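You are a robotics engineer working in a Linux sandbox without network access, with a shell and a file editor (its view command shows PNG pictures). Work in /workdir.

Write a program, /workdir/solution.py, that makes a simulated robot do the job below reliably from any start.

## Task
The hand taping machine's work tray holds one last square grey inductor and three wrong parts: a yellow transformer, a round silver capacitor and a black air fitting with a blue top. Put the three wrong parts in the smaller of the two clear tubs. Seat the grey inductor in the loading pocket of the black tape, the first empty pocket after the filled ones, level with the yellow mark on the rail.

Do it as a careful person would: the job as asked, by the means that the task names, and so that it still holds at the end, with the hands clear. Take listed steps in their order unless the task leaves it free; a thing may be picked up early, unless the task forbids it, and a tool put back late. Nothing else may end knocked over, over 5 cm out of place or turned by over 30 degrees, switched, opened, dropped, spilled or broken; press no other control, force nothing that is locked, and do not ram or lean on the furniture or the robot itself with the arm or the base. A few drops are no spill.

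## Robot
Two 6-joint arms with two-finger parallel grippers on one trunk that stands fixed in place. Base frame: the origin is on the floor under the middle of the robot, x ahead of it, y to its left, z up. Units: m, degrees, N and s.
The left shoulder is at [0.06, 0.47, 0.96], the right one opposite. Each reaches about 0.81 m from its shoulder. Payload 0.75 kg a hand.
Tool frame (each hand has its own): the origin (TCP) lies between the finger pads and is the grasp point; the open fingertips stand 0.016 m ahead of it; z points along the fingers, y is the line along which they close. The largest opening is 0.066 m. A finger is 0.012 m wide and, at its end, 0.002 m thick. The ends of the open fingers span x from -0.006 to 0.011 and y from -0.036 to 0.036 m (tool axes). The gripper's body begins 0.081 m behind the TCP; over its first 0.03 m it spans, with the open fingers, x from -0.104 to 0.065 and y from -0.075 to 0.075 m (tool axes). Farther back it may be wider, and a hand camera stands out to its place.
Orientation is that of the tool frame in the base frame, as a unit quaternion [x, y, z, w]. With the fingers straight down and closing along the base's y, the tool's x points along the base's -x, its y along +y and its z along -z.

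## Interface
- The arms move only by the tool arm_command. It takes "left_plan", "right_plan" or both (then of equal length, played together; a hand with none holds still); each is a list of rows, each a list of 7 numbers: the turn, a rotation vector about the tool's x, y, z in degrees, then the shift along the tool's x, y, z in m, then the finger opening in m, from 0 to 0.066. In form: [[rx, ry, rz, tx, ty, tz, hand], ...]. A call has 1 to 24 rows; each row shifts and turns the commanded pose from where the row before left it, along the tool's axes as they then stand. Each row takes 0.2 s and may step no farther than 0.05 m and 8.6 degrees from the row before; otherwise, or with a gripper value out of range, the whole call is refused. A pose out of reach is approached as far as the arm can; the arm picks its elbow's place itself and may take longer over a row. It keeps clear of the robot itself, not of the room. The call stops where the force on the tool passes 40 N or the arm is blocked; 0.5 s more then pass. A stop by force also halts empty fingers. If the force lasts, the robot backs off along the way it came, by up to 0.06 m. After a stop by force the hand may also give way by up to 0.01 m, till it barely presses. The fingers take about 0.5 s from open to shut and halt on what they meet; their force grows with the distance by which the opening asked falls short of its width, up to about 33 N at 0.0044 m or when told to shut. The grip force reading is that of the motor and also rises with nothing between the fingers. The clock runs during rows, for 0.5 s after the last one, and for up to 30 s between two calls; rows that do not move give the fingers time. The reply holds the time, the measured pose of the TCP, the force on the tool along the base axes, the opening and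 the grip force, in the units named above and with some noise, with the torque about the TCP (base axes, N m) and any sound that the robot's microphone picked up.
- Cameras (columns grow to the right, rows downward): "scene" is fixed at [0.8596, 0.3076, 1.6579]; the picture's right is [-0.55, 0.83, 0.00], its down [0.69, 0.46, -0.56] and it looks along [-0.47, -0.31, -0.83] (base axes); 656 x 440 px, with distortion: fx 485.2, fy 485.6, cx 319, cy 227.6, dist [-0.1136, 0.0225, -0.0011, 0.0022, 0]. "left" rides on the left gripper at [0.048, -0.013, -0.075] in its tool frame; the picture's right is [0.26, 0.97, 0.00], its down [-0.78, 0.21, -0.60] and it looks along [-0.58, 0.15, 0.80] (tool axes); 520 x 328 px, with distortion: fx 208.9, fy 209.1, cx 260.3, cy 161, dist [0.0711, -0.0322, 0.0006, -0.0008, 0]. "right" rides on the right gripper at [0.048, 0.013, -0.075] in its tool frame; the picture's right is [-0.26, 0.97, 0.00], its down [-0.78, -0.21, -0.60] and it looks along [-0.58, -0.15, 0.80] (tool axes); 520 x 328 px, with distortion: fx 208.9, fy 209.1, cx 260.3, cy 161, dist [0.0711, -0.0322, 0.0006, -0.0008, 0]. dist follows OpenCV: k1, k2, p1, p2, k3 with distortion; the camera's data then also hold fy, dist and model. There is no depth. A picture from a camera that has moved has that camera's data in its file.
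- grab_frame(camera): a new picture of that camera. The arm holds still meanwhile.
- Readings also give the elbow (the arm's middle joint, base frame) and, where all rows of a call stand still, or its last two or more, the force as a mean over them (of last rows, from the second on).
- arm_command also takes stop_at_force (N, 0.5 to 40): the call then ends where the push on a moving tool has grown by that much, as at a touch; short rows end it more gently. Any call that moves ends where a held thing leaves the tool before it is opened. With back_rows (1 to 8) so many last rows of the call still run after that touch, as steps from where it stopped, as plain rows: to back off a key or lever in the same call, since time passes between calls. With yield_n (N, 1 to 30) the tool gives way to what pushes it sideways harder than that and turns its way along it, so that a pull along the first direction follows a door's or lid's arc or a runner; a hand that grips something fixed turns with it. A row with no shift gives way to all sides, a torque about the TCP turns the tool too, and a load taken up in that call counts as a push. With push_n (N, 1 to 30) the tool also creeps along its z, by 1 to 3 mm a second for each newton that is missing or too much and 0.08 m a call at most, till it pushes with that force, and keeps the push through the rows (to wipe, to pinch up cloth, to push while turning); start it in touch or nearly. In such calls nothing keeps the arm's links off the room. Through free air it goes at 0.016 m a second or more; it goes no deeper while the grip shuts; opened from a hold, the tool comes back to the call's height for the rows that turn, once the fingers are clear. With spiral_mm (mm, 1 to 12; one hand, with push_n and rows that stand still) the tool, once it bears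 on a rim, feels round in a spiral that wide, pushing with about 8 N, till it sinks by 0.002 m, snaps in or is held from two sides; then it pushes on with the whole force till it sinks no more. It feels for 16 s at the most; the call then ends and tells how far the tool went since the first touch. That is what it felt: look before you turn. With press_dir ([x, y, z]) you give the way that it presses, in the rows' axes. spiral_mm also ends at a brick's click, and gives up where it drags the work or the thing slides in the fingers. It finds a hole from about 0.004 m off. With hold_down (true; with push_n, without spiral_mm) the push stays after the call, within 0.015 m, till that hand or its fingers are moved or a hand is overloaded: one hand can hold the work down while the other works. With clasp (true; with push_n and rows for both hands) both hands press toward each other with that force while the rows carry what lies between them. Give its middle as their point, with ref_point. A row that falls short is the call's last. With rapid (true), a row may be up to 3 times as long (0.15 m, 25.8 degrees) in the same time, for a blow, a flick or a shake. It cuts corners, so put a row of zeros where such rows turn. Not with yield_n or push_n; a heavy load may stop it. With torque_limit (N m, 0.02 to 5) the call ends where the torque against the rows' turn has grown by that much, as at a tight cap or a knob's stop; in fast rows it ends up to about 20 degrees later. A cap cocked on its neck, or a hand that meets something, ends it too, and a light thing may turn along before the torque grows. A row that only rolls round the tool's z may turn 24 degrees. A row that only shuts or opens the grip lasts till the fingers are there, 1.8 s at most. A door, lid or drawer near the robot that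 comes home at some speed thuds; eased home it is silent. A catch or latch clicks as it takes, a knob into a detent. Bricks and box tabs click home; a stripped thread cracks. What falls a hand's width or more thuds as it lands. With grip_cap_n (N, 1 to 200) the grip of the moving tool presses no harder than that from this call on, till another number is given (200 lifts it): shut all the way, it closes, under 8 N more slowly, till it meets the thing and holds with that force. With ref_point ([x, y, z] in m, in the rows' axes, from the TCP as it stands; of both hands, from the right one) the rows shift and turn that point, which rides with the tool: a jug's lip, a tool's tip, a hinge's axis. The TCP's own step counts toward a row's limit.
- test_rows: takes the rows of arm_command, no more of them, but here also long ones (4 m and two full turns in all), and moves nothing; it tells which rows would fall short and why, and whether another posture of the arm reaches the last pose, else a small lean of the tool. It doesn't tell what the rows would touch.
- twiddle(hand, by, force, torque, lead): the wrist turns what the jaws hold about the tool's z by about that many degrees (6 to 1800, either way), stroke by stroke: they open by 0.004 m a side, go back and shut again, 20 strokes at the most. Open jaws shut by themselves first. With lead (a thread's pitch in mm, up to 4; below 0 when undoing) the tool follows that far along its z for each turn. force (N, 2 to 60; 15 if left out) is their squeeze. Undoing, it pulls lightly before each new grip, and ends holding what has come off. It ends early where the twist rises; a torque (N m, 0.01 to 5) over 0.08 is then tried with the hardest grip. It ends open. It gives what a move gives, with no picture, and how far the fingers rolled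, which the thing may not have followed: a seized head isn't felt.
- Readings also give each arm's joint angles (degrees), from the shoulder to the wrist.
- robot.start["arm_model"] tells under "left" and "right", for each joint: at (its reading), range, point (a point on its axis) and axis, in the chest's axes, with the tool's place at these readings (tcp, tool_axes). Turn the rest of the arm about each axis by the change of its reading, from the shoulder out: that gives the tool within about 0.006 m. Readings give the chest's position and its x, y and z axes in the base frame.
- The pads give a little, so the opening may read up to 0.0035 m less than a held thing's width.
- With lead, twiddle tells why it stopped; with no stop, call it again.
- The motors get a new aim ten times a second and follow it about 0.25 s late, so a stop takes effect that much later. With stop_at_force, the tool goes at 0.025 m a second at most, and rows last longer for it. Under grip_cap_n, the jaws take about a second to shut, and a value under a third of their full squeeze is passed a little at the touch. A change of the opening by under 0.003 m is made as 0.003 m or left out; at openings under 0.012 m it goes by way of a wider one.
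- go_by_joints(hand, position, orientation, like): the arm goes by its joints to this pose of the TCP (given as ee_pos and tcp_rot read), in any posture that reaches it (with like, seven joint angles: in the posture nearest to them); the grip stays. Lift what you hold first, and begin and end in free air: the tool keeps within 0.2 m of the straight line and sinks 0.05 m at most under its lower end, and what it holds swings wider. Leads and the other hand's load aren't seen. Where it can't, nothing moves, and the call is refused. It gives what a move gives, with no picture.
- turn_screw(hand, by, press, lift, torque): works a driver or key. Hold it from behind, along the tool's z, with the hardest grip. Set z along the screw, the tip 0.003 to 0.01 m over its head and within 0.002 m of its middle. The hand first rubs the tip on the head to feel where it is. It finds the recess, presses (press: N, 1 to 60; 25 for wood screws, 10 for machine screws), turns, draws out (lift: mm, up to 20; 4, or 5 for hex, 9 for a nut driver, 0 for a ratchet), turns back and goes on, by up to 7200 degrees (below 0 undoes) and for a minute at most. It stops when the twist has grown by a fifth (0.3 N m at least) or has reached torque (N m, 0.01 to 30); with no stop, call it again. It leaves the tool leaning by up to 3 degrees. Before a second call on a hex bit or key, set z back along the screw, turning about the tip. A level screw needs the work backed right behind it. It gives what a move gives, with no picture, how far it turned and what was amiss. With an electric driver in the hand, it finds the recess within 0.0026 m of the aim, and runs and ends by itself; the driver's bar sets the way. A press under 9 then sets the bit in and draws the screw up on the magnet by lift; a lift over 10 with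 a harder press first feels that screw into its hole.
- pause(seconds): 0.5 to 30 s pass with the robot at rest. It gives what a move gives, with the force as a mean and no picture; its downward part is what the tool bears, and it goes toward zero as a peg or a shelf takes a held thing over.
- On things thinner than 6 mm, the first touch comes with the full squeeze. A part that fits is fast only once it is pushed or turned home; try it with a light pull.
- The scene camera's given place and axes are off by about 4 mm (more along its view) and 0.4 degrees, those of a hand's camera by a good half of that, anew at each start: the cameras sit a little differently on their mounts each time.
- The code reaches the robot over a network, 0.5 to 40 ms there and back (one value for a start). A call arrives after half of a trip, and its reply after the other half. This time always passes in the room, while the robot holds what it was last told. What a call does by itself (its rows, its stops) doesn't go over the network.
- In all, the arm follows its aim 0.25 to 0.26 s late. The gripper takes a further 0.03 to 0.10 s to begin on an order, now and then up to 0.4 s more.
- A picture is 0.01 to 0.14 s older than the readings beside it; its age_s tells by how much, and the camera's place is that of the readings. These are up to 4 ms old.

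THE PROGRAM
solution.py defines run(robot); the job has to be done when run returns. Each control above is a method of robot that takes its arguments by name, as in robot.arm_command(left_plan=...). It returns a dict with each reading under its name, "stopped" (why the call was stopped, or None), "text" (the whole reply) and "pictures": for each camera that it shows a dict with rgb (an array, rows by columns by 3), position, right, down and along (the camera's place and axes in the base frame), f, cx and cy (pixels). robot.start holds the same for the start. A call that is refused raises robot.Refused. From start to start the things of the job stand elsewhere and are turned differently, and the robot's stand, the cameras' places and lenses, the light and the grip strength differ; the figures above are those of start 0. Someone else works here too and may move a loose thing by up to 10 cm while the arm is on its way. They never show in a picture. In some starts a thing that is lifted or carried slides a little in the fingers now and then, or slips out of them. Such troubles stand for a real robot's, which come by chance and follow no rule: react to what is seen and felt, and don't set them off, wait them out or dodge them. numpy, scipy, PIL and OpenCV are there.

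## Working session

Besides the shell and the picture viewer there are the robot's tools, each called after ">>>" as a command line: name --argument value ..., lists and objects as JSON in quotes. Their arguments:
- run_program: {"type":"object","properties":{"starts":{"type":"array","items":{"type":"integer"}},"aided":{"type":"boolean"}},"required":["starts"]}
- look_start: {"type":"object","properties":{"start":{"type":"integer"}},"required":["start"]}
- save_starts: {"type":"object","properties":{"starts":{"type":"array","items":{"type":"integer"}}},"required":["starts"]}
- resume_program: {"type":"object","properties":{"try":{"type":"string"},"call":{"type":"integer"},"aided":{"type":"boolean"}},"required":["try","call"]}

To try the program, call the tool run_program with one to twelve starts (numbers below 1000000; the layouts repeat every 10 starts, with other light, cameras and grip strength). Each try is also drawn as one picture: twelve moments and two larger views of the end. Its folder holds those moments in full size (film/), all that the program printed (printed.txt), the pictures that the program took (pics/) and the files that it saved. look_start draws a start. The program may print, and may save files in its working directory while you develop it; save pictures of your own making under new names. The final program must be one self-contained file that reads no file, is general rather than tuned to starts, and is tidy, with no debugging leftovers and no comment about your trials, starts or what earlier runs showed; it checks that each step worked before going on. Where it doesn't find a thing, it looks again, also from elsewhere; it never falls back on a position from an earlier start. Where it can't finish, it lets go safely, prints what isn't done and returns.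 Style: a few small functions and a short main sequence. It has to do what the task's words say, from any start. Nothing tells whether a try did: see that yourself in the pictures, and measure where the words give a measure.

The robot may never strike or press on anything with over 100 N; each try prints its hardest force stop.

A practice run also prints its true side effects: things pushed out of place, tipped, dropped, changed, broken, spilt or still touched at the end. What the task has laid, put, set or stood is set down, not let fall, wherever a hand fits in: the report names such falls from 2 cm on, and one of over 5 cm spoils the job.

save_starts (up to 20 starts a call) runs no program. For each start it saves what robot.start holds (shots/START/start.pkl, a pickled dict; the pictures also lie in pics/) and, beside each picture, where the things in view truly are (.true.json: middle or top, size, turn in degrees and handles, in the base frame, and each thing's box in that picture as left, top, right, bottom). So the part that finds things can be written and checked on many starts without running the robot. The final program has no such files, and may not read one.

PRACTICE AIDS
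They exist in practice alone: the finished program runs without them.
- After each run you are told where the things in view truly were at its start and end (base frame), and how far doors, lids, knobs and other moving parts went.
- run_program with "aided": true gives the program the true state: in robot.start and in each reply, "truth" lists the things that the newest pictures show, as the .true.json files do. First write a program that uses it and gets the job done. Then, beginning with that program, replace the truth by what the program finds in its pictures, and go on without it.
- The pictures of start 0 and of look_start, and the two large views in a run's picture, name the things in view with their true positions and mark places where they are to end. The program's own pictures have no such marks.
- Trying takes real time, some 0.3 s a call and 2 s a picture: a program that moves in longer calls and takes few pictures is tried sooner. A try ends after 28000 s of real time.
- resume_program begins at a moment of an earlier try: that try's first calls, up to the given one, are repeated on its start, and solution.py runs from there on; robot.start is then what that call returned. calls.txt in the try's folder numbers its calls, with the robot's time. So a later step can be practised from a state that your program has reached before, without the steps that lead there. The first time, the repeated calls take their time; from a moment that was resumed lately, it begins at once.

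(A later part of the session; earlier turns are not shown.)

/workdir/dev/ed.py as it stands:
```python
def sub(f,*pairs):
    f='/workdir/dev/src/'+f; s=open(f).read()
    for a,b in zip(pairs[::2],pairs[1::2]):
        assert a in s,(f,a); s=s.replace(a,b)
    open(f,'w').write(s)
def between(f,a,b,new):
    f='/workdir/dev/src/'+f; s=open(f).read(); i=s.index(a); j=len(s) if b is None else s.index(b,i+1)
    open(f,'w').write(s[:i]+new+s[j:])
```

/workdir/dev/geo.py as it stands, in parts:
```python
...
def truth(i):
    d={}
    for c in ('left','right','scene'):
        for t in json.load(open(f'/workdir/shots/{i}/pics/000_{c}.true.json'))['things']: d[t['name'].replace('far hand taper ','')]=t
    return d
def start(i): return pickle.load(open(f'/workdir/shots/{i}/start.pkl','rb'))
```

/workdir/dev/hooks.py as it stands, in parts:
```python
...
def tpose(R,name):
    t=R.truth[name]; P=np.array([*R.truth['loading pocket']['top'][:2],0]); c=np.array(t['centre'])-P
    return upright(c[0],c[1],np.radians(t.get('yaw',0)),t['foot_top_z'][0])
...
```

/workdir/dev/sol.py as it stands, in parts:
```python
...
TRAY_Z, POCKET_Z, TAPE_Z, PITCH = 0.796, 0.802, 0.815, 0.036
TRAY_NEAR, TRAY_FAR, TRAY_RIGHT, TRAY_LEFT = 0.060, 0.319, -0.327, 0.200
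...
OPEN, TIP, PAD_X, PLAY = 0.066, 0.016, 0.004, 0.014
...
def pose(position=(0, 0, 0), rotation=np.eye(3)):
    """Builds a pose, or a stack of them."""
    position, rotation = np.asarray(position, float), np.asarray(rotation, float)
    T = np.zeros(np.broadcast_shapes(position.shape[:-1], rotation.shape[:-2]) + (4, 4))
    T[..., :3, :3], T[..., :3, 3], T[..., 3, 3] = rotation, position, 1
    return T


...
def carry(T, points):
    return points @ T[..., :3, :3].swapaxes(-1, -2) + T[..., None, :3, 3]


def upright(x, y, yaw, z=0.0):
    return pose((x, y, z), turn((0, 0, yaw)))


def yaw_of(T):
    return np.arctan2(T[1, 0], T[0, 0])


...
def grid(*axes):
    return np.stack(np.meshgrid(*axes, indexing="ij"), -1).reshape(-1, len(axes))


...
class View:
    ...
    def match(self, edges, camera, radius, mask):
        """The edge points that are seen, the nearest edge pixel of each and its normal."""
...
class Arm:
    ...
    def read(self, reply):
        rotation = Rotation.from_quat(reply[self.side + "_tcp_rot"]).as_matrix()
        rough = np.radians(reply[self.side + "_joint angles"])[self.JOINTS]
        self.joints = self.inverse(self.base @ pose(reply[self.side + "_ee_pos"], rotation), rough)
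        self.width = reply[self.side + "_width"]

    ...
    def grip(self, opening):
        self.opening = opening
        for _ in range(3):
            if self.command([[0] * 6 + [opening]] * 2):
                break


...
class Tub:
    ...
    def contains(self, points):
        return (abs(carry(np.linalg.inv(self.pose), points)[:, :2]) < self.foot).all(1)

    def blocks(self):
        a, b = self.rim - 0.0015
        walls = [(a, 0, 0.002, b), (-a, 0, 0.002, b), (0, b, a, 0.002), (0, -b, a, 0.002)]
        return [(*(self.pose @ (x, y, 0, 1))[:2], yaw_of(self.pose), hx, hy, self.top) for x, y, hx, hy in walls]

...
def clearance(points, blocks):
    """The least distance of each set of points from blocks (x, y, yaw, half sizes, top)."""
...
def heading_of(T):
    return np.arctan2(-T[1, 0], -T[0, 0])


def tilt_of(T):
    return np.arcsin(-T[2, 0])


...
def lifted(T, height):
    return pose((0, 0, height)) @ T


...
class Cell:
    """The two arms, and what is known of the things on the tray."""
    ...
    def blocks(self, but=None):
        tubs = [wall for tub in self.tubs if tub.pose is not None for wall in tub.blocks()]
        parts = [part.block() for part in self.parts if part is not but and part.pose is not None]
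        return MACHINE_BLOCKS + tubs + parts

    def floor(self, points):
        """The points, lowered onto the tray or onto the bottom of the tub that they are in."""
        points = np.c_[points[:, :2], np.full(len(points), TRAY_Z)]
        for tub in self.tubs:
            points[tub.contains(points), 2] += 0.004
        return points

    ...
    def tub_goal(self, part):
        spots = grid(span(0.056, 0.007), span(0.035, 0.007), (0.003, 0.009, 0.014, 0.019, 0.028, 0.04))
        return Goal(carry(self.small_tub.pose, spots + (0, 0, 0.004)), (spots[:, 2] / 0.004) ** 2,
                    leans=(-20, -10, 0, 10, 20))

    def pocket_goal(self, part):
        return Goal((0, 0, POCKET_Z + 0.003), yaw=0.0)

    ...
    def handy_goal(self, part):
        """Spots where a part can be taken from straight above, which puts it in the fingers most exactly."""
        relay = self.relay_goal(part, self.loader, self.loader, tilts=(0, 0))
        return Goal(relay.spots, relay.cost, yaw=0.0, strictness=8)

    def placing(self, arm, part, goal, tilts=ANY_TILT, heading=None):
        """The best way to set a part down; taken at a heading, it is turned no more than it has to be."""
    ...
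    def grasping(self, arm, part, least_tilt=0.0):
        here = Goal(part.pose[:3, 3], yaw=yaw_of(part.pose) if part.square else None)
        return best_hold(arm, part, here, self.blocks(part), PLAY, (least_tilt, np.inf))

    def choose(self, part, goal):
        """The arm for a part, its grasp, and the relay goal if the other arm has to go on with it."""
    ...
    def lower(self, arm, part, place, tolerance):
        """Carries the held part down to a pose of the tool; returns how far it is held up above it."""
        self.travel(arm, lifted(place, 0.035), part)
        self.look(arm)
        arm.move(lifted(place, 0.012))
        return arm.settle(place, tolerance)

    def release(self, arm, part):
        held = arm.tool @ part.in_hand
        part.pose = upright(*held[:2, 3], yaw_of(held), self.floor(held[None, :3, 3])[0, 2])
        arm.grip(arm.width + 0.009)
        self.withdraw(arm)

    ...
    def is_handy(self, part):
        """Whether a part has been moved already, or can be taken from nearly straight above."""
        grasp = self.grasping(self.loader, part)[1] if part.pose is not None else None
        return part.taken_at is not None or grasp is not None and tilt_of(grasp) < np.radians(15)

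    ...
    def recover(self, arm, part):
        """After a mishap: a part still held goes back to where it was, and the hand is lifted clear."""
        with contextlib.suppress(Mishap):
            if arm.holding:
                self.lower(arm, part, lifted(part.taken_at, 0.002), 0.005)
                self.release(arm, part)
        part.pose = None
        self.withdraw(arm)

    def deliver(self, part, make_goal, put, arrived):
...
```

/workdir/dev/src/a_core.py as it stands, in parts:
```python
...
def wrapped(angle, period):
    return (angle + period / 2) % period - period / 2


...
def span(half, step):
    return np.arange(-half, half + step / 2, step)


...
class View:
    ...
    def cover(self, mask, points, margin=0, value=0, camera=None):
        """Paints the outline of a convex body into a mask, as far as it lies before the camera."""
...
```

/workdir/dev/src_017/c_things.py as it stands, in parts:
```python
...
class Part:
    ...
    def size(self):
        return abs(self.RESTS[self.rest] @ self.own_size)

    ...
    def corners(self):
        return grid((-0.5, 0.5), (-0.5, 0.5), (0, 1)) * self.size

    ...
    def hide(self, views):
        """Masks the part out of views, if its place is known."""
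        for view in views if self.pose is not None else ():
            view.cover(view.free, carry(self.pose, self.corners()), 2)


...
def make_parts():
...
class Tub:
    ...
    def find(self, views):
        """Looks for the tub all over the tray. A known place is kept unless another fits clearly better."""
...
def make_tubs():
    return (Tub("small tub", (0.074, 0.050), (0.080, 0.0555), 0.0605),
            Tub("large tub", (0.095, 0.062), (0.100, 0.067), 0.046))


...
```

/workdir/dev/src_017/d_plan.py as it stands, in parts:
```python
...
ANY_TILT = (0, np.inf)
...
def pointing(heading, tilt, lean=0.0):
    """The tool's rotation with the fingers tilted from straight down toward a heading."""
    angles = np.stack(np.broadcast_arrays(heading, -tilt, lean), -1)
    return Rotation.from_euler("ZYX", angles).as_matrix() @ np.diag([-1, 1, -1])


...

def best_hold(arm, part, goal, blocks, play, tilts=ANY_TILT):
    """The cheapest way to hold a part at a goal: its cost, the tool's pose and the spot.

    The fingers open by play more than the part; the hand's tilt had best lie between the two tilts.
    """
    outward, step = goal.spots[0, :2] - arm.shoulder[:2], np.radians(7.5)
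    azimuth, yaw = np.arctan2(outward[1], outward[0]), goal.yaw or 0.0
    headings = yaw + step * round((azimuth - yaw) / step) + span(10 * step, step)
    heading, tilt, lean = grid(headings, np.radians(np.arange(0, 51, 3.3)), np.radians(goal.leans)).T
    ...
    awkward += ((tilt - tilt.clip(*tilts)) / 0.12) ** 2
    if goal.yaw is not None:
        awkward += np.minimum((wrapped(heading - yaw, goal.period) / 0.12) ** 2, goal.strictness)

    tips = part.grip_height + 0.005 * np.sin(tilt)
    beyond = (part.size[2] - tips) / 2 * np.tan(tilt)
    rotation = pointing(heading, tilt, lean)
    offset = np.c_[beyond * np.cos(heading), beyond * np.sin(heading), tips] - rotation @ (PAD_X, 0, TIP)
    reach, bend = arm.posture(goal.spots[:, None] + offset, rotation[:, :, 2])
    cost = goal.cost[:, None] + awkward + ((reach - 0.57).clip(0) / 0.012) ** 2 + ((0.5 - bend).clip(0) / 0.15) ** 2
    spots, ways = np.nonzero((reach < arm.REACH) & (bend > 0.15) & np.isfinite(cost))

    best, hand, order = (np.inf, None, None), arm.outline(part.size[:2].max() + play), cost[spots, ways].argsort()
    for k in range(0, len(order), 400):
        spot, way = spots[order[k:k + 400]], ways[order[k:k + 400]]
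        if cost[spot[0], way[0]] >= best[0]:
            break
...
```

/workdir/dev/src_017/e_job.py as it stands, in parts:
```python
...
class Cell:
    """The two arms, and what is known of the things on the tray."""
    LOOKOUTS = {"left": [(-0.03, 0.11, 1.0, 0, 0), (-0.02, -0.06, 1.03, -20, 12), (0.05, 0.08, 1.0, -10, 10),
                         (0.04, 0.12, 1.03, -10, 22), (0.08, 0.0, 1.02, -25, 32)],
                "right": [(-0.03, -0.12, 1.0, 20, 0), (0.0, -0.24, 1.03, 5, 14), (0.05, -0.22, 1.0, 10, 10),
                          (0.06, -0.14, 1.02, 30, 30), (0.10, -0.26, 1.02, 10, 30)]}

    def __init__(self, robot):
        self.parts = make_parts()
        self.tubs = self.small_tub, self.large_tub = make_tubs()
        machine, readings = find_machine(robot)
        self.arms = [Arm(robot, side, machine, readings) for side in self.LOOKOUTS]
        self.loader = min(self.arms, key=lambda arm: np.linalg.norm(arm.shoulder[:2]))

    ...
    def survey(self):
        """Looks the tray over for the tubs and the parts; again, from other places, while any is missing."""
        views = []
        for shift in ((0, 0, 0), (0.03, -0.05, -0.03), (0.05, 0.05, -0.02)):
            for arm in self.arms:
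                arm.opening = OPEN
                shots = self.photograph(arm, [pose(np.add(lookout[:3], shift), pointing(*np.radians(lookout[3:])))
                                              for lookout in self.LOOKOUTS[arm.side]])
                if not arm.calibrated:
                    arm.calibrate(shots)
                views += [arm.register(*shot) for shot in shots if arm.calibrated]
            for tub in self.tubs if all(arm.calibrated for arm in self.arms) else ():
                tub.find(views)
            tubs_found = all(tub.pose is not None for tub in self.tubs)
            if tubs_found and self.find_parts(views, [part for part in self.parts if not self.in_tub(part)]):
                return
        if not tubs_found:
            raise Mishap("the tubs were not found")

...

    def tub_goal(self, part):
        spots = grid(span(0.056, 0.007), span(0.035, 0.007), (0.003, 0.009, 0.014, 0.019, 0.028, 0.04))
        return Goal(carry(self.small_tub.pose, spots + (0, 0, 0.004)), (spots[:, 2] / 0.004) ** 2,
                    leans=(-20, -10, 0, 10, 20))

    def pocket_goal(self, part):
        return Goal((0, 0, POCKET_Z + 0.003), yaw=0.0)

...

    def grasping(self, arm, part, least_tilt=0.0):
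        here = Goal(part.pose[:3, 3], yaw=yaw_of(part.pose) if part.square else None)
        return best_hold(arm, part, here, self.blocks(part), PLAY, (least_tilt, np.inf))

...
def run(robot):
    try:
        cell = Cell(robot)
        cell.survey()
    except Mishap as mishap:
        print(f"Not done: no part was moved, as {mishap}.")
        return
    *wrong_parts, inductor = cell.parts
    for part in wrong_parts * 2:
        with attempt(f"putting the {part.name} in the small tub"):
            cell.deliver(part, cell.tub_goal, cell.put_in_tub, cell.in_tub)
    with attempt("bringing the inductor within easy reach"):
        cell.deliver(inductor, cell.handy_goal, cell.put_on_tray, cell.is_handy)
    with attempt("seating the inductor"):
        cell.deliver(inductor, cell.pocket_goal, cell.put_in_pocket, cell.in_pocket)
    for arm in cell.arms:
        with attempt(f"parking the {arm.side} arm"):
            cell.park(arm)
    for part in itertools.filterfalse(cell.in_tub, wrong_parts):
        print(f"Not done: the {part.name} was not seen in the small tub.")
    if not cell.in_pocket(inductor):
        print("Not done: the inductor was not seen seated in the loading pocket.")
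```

```bash
cd /workdir/dev; cat > z3.py <<'EOF'
"""offline planner check on layouts drawn like the known ones"""
from sol import *
import geo,hooks,time,sol,sys,multiprocessing as mp
class Fk:
    Refused=Exception
    def __init__(s,st): s.start=st
def work(i):
    rng=np.random.default_rng(i); U=rng.uniform
    st=geo.start(i%10); T=geo.truth(i%10); R=Fk(st); R.truth=T
    P=np.array([(.39,.11),(.39,.16),(.44,.06),(.39,.11),(.39,.16),(.44,.11)][i%6])
    sol.locate_machine=lambda v: upright(P[0],P[1],0); sol.note=lambda *a:None
    c=Cell(R); c.large_tub.pose=hooks.tpose(R,'inductor feed tub'); c.parts[3].pose=hooks.tpose(R,'inductor')
    while True:
        c.small_tub.pose=None
        S=upright(U(.21,.26),U(-.26,-.15),np.radians(rng.choice([0,90,90])+U(-18,18)),TRAY_Z)
        K=carry(S,grid((-.08,.08),(-.0555,.0555),[0]))
        if K[:,0].max()<TRAY_FAR-.002 and K[:,1].min()>TRAY_RIGHT+.003 and clearance(K[None],c.large_tub.blocks())[0]>.005: break
    c.small_tub.pose=S
    for p,(xr,yr) in zip(c.parts,[((.072,.16),(-.3,-.1))]*2+[((.068,.21),(.125,.195))]):
        while True:
            q=np.array([U(*xr),U(*yr),TRAY_Z])
            if clearance(q[None,None],c.blocks(p))[0]>.025 and not any(t.contains(q[None])[0] for t in c.tubs): break
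        p.pose=upright(q[0],q[1],U(0,7),TRAY_Z)
    out=[]
    for p in c.parts:
        for leg in range(4):
            last=p.name!='inductor' or c.is_handy(p)
            g0=c.tub_goal(p) if p.name!='inductor' else c.pocket_goal(p) if last else c.handy_goal(p)
            try: arm,G,g=c.choose(p,g0)
            except Mishap as m: out.append(f'!!!{p.name[:3]} {p.pose[:2,3].round(3)} {m}'); break
            gl=c.grasping(arm,p,tilt_of(G))[0]
            tilt=tilt_of(G); l,Q,spot=c.placing(arm,p,g or g0,(tilt,tilt),heading_of(G))
            p.pose=upright(*spot[:2],yaw_of(p.pose)+heading_of(Q)-heading_of(G),c.floor(spot[None])[0,2]); p.taken_at=G
            out.append(f"{p.name[:3]} {arm.side[0]}{gl:.0f}>{'R' if g else ''}{l:.0f}"+(f" g{(spot[2]-p.pose[2,3])*1e3:.0f}" if g is None and p.name!='inductor' else ''))
            if g is None and last: break
    return f'{i} {P} tub({S[0,3]:.2f},{S[1,3]:.2f},{np.degrees(yaw_of(S)):.0f}) '+'|'.join(out)
if __name__=='__main__':
    with mp.Pool(2) as pool:
        for l in pool.imap(work,range(int(sys.argv[1]),int(sys.argv[2])),1): print(l,flush=True)
EOF
OMP_NUM_THREADS=1 timeout 570 python3 z3.py 0 48
```

```text
0 [0.39 0.11] tub(0.25,-0.20,101) tra r4>9 g3|cap r3>15 g9|air l2>R3|air r1>19 g9|ind l8>2|ind l0>1
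1 [0.39 0.16] tub(0.23,-0.21,12) tra r1>8 g3|cap r4>20 g9|air l1>R2|air r3>17 g9|ind l11>2|ind l0>1
2 [0.44 0.06] tub(0.22,-0.23,75) tra r2>7 g3|cap r5>18 g3|air l5>R24|air r21>16 g9|ind l13>17|ind l0>1
3 [0.39 0.11] tub(0.21,-0.23,3) tra r0>2 g3|cap r1>3 g3|air l1>R2|air r3>5 g3|ind l11>4|ind l0>1
4 [0.39 0.16] tub(0.24,-0.22,101) tra r2>23 g14|cap r4>30 g14|air l0>R1|air r2>31 g19|ind l11>2|ind l0>1
5 [0.44 0.11] tub(0.21,-0.22,87) tra r3>17 g3|cap r3>23 g9|air l3>R8|air r7>27 g14|ind l11>8|ind l0>1
6 [0.39 0.11] tub(0.24,-0.22,85) tra r2>6 g3|cap r1>17 g9|air l1>R1|air r0>15 g9|ind l11>4|ind l0>1
7 [0.39 0.16] tub(0.22,-0.23,88) tra r2>13 g9|cap r1>29 g14|air l1>R1|air r5>24 g9|ind l11>2|ind l0>1
8 [0.44 0.06] tub(0.23,-0.15,10) tra r3>16 g9|cap r1>31 g14|air l1>R8|air r7>32 g14|ind l18>23|ind l1>1
9 [0.39 0.11] tub(0.22,-0.18,-8) tra r4>12 g3|cap r4>18 g3|air l1>R2|air r3>15 g9|ind l11>4|ind l0>1
10 [0.39 0.16] tub(0.23,-0.20,99) tra r2>18 g9|cap r6>25 g14|air l1>R1|air r2>30 g14|ind l8>2|ind l0>1
11 [0.44 0.11] tub(0.22,-0.21,73) tra r1>22 g9|cap r1>24 g9|air l2>R4|air r1>27 g14|ind l13>12|ind l0>1
12 [0.39 0.11] tub(0.22,-0.16,-12) tra r2>19 g9|cap r6>26 g3|air l2>R4|air r3>25 g14|ind l11>2|ind l0>1
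13 [0.39 0.16] tub(0.21,-0.16,94) tra l7>34 g9|cap r4>34 g9|air l2>32 g14|ind l11>2|ind l0>1
14 [0.44 0.06] tub(0.24,-0.20,99) tra r2>17 g9|cap r4>20 g9|air l1>R22|air r20>24 g9|ind l13>17|ind l0>1
15 [0.39 0.11] tub(0.23,-0.21,10) tra r1>4 g3|cap r10>8 g3|air l3>R4|air r0>7 g3|ind l11>2|ind l0>1
16 [0.39 0.16] tub(0.24,-0.21,85) tra r22>23 g14|cap r2>31 g14|air l1>R1|air r1>27 g14|ind l11>2|ind l0>1
17 [0.44 0.11] tub(0.22,-0.22,87) tra r4>19 g9|cap r3>34 g14|air l3>R8|air r7>27 g9|ind l11>8|ind l0>1
18 [0.39 0.11] tub(0.23,-0.18,75) tra r1>10 g3|cap r1>21 g14|air l1>R3|air r0>20 g3|ind l11>4|ind l0>1
19 [0.39 0.16] tub(0.23,-0.16,74) tra r3>44 g19|cap l15>33 g9|air l2>46 g19|ind l11>2|ind l0>1
20 [0.44 0.06] tub(0.22,-0.21,91) tra r1>7 g3|cap r2>14 g3|air l5>R24|air r4>16 g9|ind l13>14|ind l0>1
21 [0.39 0.11] tub(0.24,-0.15,87) tra r2>29 g14|cap r2>37 g14|air l2>R2|air r3>38 g19|ind l11>4|ind l0>1
22 [0.39 0.16] tub(0.23,-0.24,96) tra r24>21 g9|cap r2>18 g3|air l0>R1|air r1>19 g9|ind l11>2|ind l0>1
23 [0.44 0.11] tub(0.22,-0.18,87) tra r3>37 g14|cap r3>42 g19|air l2>R8|air r1>44 g19|ind l12>11|ind l0>1
24 [0.39 0.11] tub(0.23,-0.22,90) tra r2>4 g3|cap r1>6 g3|air l2>R3|air r0>12 g9|ind l11>2|ind l0>1
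25 [0.39 0.16] tub(0.22,-0.26,-5) tra r2>13 g3|cap r2>24 g9|air l1>R1|air r1>19 g9|ind l11>2|ind l0>1
26 [0.44 0.06] tub(0.23,-0.23,98) tra r2>11 g3|cap r3>23 g9|air l4>R7|air r2>24 g9|ind l18>23|ind l1>1
27 [0.39 0.11] tub(0.24,-0.23,84) tra r9>9 g3|cap r4>18 g9|air l2>R4|air r3>15 g9|ind l11>4|ind l0>1
28 [0.39 0.16] tub(0.21,-0.22,104) tra r6>8 g3|cap r2>13 g9|air l1>R1|air r1>20 g14|ind l11>2|ind l0>1
29 [0.44 0.11] tub(0.21,-0.20,-8) tra r3>21 g9|cap r2>28 g14|air l17>R4|air r1>24 g9|ind l12>11|ind l0>1
30 [0.39 0.11] tub(0.22,-0.21,93) tra r9>4 g3|cap r2>6 g3|air l2>R3|air r0>12 g9|ind l8>2|ind l0>1
31 [0.39 0.16] tub(0.21,-0.17,14) tra r3>14 g9|cap r3>30 g14|air l2>43 g14|ind l11>2|ind l0>1
32 [0.44 0.06] tub(0.22,-0.20,84) tra r1>7 g3|cap r2>19 g9|air l10>R22|air r1>17 g9|ind l13>17|ind l0>1
33 [0.39 0.11] tub(0.23,-0.20,81) tra r1>6 g3|cap r3>19 g3|air l1>R1|air r0>13 g9|ind l11>4|ind l0>1
34 [0.39 0.16] tub(0.21,-0.16,5) tra r3>28 g14|cap r1>32 g14|air l2>31 g14|ind l11>2|ind l0>1
35 [0.44 0.11] tub(0.23,-0.21,106) tra r3>25 g9|cap r3>24 g14|air l2>R8|air r7>30 g14|ind l11>8|ind l0>1
36 [0.39 0.11] tub(0.22,-0.22,87) tra r3>4 g3|cap r2>6 g3|air l2>R1|air r0>11 g3|ind l11>4|ind l0>1
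37 [0.39 0.16] tub(0.21,-0.23,0) tra r1>6 g3|cap r1>14 g9|air l0>R2|air r0>11 g9|ind l11>2|ind l0>1
38 [0.44 0.06] tub(0.23,-0.23,95) tra r3>9 g3|cap r2>14 g9|air l10>R7|air r1>21 g14|ind l18>23|ind l1>1
39 [0.39 0.11] tub(0.24,-0.20,83) tra r7>6 g3|cap r2>16 g3|air l1>R2|air r0>15 g9|ind l11>4|ind l0>1
40 [0.39 0.16] tub(0.23,-0.19,76) tra r2>25 g14|cap r3>33 g14|air l1>R1|air r0>29 g9|ind l8>2|ind l0>1
41 [0.44 0.11] tub(0.24,-0.22,98) tra r7>38 g19|cap r11>39 g14|air l2>R5|air r3>39 g19|ind l13>12|ind l0>1
42 [0.39 0.11] tub(0.25,-0.21,97) tra r2>8 g3|cap r2>13 g9|air l3>R3|air r1>20 g14|ind l11>2|ind l0>1
43 [0.39 0.16] tub(0.22,-0.21,106) tra r2>12 g9|cap r4>18 g9|air l2>R2|air r1>24 g14|ind l11>2|ind l0>1
44 [0.44 0.06] tub(0.22,-0.17,78) tra r3>19 g9|cap r2>27 g9|air l1>R22|air r20>24 g14|ind l13>17|ind l0>1
45 [0.39 0.11] tub(0.24,-0.20,101) tra r1>6 g3|cap r2>10 g3|air l3>R3|air r1>19 g14|ind l11>2|ind l0>1
46 [0.39 0.16] tub(0.23,-0.17,74) tra r4>41 g19|cap r1>50 g19|air l5>59 g19|ind l11>2|ind l0>1
47 [0.44 0.11] tub(0.21,-0.20,99) tra r3>17 g9|cap r3>25 g14|air l2>R10|air r4>27 g9|ind l11>8|ind l0>1
```

```bash
cd /workdir/dev; cat > /tmp/e.py <<'EOF'
import sys; sys.path.insert(0,'/workdir/dev')
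from ed import *
sub('e_job.py',
'''        with contextlib.suppress(Mishap):
            if arm.holding:
                self.lower(arm, part, lifted(part.taken_at, 0.002), 0.005)
                self.release(arm, part)
        part.pose = None
''','''        if arm.holding:
            with contextlib.suppress(Mishap):
                self.lower(arm, part, lifted(part.taken_at, 0.002), 0.005)
            arm.grip(arm.width + 0.009)
        part.pose = None
''')
EOF
python3 /tmp/e.py; python3 build.py; grep -v "#DEV" sol.py > /tmp/final.py; cat > lint.py <<'EOF'
import ast,sys,collections,re,builtins
src=open(sys.argv[1]).read(); t=ast.parse(src); L=src.splitlines()
print(len(L),'lines; long:',[i+1 for i,l in enumerate(L) if len(l)>120],'trailing:',[i+1 for i,l in enumerate(L) if l!=l.rstrip()])
loads=collections.Counter(); stores=set(); attrs=set()
for n in ast.walk(t):
    if isinstance(n,ast.Name): (loads.update([n.id]) if isinstance(n.ctx,ast.Load) else stores.add(n.id))
    if isinstance(n,ast.Attribute): (loads.update([n.attr]) if isinstance(n.ctx,ast.Load) else attrs.add(n.attr))
    if isinstance(n,(ast.FunctionDef,ast.ClassDef)): stores.add(n.name)
    if isinstance(n,ast.alias): stores.add(n.asname or n.name)
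    if isinstance(n,ast.arg): stores.add(n.arg)
    if isinstance(n,ast.ExceptHandler) and n.name: stores.add(n.name)
print('unused',[s for s in stores|attrs if not loads[s]])
print('undefined',{n.id for n in ast.walk(t) if isinstance(n,ast.Name) and n.id not in stores and not hasattr(builtins,n.id)})
for f in ast.walk(t):
    if isinstance(f,ast.FunctionDef):
        ld={n.id for n in ast.walk(f) if isinstance(n,ast.Name) and isinstance(n.ctx,ast.Load)}
        st={n.id for n in ast.walk(f) if isinstance(n,ast.Name) and isinstance(n.ctx,ast.Store)}|{a.arg for a in f.args.args}
        if st-ld-{'_','self'}: print(f.name,'unused locals',st-ld-{'_','self'})
        if f.end_lineno-f.lineno>22: print(f.name,f.end_lineno-f.lineno+1,'lines')
print('3 blank',[i for i in range(2,len(L)) if not L[i] and not L[i-1] and not L[i-2]])
print('blank before def',[i+1 for i in range(2,len(L)) if re.match(r'(def|class|# ---)',L[i]) and (L[i-1] or L[i-2]) and not L[i-1].startswith('@') and not L[i-2].startswith('# ---')])
EOF
python3 lint.py /tmp/final.py
```

```text
1243 lines; long: [] trailing: []
unused ['_', '__init__', 'large_tub', 'run']
undefined set()
best_hold 36 lines
tub_goal unused locals {'part'}
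pocket_goal unused locals {'part'}
3 blank []
blank before def []
```

```bash
cd /workdir/dev; cat > /tmp/e.py <<'EOF'
import sys; sys.path.insert(0,'/workdir/dev')
from ed import *
between('d_plan.py','def best_hold(','    reach, bend = arm.posture',
'''def ways_to_hold(arm, part, goal, tilts):
    """Rotations of the tool, each with the tool's offset from the part's underside and how awkward it is."""
    outward, step = goal.spots[0, :2] - arm.shoulder[:2], np.radians(7.5)
    azimuth, yaw = np.arctan2(outward[1], outward[0]), goal.yaw or 0.0
    headings = yaw + step * round((azimuth - yaw) / step) + span(10 * step, step)
    heading, tilt, lean = grid(headings, np.radians(np.arange(0, 51, 3.3)), np.radians(goal.leans)).T
    awkward = (tilt.clip(tilts[0]) / 0.5) ** 4 + (heading - azimuth) ** 2 + (lean / 0.12) ** 2
    awkward += ((tilt - tilt.clip(*tilts)) / 0.12) ** 2
    if goal.yaw is not None:
        awkward += np.minimum((wrapped(heading - yaw, goal.period) / 0.12) ** 2, goal.strictness)

    tips = part.grip_height + 0.005 * np.sin(tilt)
    beyond = (part.size[2] - tips) / 2 * np.tan(tilt)
    rotation = pointing(heading, tilt, lean)
    offset = np.c_[beyond * np.cos(heading), beyond * np.sin(heading), tips] - rotation @ (PAD_X, 0, TIP)
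    return rotation, offset, awkward


def best_hold(arm, part, goal, blocks, play, tilts=ANY_TILT):
    """The cheapest way to hold a part at a goal: its cost, the tool's pose and the spot.

    The fingers open by play more than the part; the hand's tilt had best lie between the two tilts.
    """
    rotation, offset, awkward = ways_to_hold(arm, part, goal, tilts)
''')
sub('c_things.py',
'''        for view in views if self.pose is not None else ():
            view.cover(view.free, carry(self.pose, self.corners()), 2)
''','''        if self.pose is not None:
            for view in views:
                view.cover(view.free, carry(self.pose, self.corners()), 2)
''')
sub('e_job.py',
'''        self.parts = make_parts()
        self.tubs = self.small_tub, self.large_tub = make_tubs()
''','''        self.parts, self.tubs = make_parts(), make_tubs()
        self.small_tub = min(self.tubs, key=lambda tub: tub.rim.prod())
''',
'''    LOOKOUTS = {"left"''','''    # Where the hands look from: x, y, z, heading and tilt.
    LOOKOUTS = {"left"''',
'''            for tub in self.tubs if all(arm.calibrated for arm in self.arms) else ():
                tub.find(views)
''','''            if all(arm.calibrated for arm in self.arms):
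                for tub in self.tubs:
                    tub.find(views)
''',
'''    def tub_goal(self, part):
''','''    def tub_goal(self, _part):
        """Spots all over the small tub, the dearer the higher they lie above its bottom."""
''',
'''    def pocket_goal(self, part):
''','''    def pocket_goal(self, _part):
''',
'''    def grasping(self, arm, part, least_tilt=0.0):
''','''    def grasping(self, arm, part, least_tilt=0.0):
        """The best way to take a part from where it stands."""
''',
'''    for part in wrong_parts * 2:
''','''    for part in wrong_parts * 2:  # the second round only acts on parts that are not seen in the tub
''')
EOF
python3 /tmp/e.py; sed -i 's/c.large_tub/c.tubs[1]/g' z3.py u6.py u7b.py; python3 build.py final; python3 lint.py /workdir/solution.py; OMP_NUM_THREADS=1 python3 z3.py 0 2; grep -n "note(\|TRUTH\|describe\|open(" /workdir/solution.py; sed -n 1,25p /workdir/solution.py; tail -45 /workdir/solution.py
```

```text
1254 lines; long: [] trailing: []
unused ['_part', '__init__', 'run', '_']
undefined set()
best_hold 24 lines
tub_goal unused locals {'_part'}
pocket_goal unused locals {'_part'}
3 blank []
blank before def []
0 [0.39 0.11] tub(0.25,-0.20,101) tra r4>9 g3|cap r3>15 g9|air l2>R3|air r1>19 g9|ind l8>2|ind l0>1
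1 [0.39 0.16] tub(0.23,-0.21,12) tra r1>8 g3|cap r4>20 g9|air l1>R2|air r3>17 g9|ind l11>2|ind l0>1
686:def spots_of_note(views):
1037:                spots = self.floor(spots_of_note(views))
"""Clears the work tray of a hand taping machine and loads its last inductor.

Places are in the machine's frame: the origin lies on the floor under the loading pocket, x points
across the tape toward the tray, y along the tape toward the filled pockets, z up. Poses are 4 x 4.
"""
import collections
import contextlib
import copy
import itertools

import cv2
import numpy as np
from scipy import ndimage
from scipy.spatial.transform import Rotation

TRAY_Z, POCKET_Z, TAPE_Z, PITCH = 0.796, 0.802, 0.815, 0.036
TRAY_NEAR, TRAY_FAR, TRAY_RIGHT, TRAY_LEFT = 0.060, 0.319, -0.327, 0.200
WALL_Z, SIDE_WALL_NEAR = 0.918, 0.158
OPEN, TIP, PAD_X, PLAY = 0.066, 0.016, 0.004, 0.014


# ---------------------------------------------------------------- geometry

def pose(position=(0, 0, 0), rotation=np.eye(3)):
    """Builds a pose, or a stack of them."""
            goal = make_goal(part)
            arm, grasp, relay = self.choose(part, goal)
            try:
                if not self.pick(arm, part, grasp):
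                    continue
                if relay:
                    self.put_on_tray(arm, part, relay)
                else:
                    put(arm, part, goal)
            except Mishap as mishap:
                print(f"Trying the {part.name} again: {mishap}.")
                self.recover(arm, part)


@contextlib.contextmanager
def attempt(step):
    """Runs a step of the job, and says so if it has to be given up."""
    try:
        yield
    except Mishap as mishap:
        print(f"Gave up {step}: {mishap}.")


def run(robot):
    try:
        cell = Cell(robot)
        cell.survey()
    except Mishap as mishap:
        print(f"Not done: no part was moved, as {mishap}.")
        return
    *wrong_parts, inductor = cell.parts
    for part in wrong_parts * 2:  # the second round only acts on parts that are not seen in the tub
        with attempt(f"putting the {part.name} in the small tub"):
            cell.deliver(part, cell.tub_goal, cell.put_in_tub, cell.in_tub)
    with attempt("bringing the inductor within easy reach"):
        cell.deliver(inductor, cell.handy_goal, cell.put_on_tray, cell.is_handy)
    with attempt("seating the inductor"):
        cell.deliver(inductor, cell.pocket_goal, cell.put_in_pocket, cell.in_pocket)
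    for arm in cell.arms:
        with attempt(f"parking the {arm.side} arm"):
            cell.park(arm)
    for part in itertools.filterfalse(cell.in_tub, wrong_parts):
        print(f"Not done: the {part.name} was not seen in the small tub.")
    if not cell.in_pocket(inductor):
        print("Not done: the inductor was not seen seated in the loading pocket.")
```

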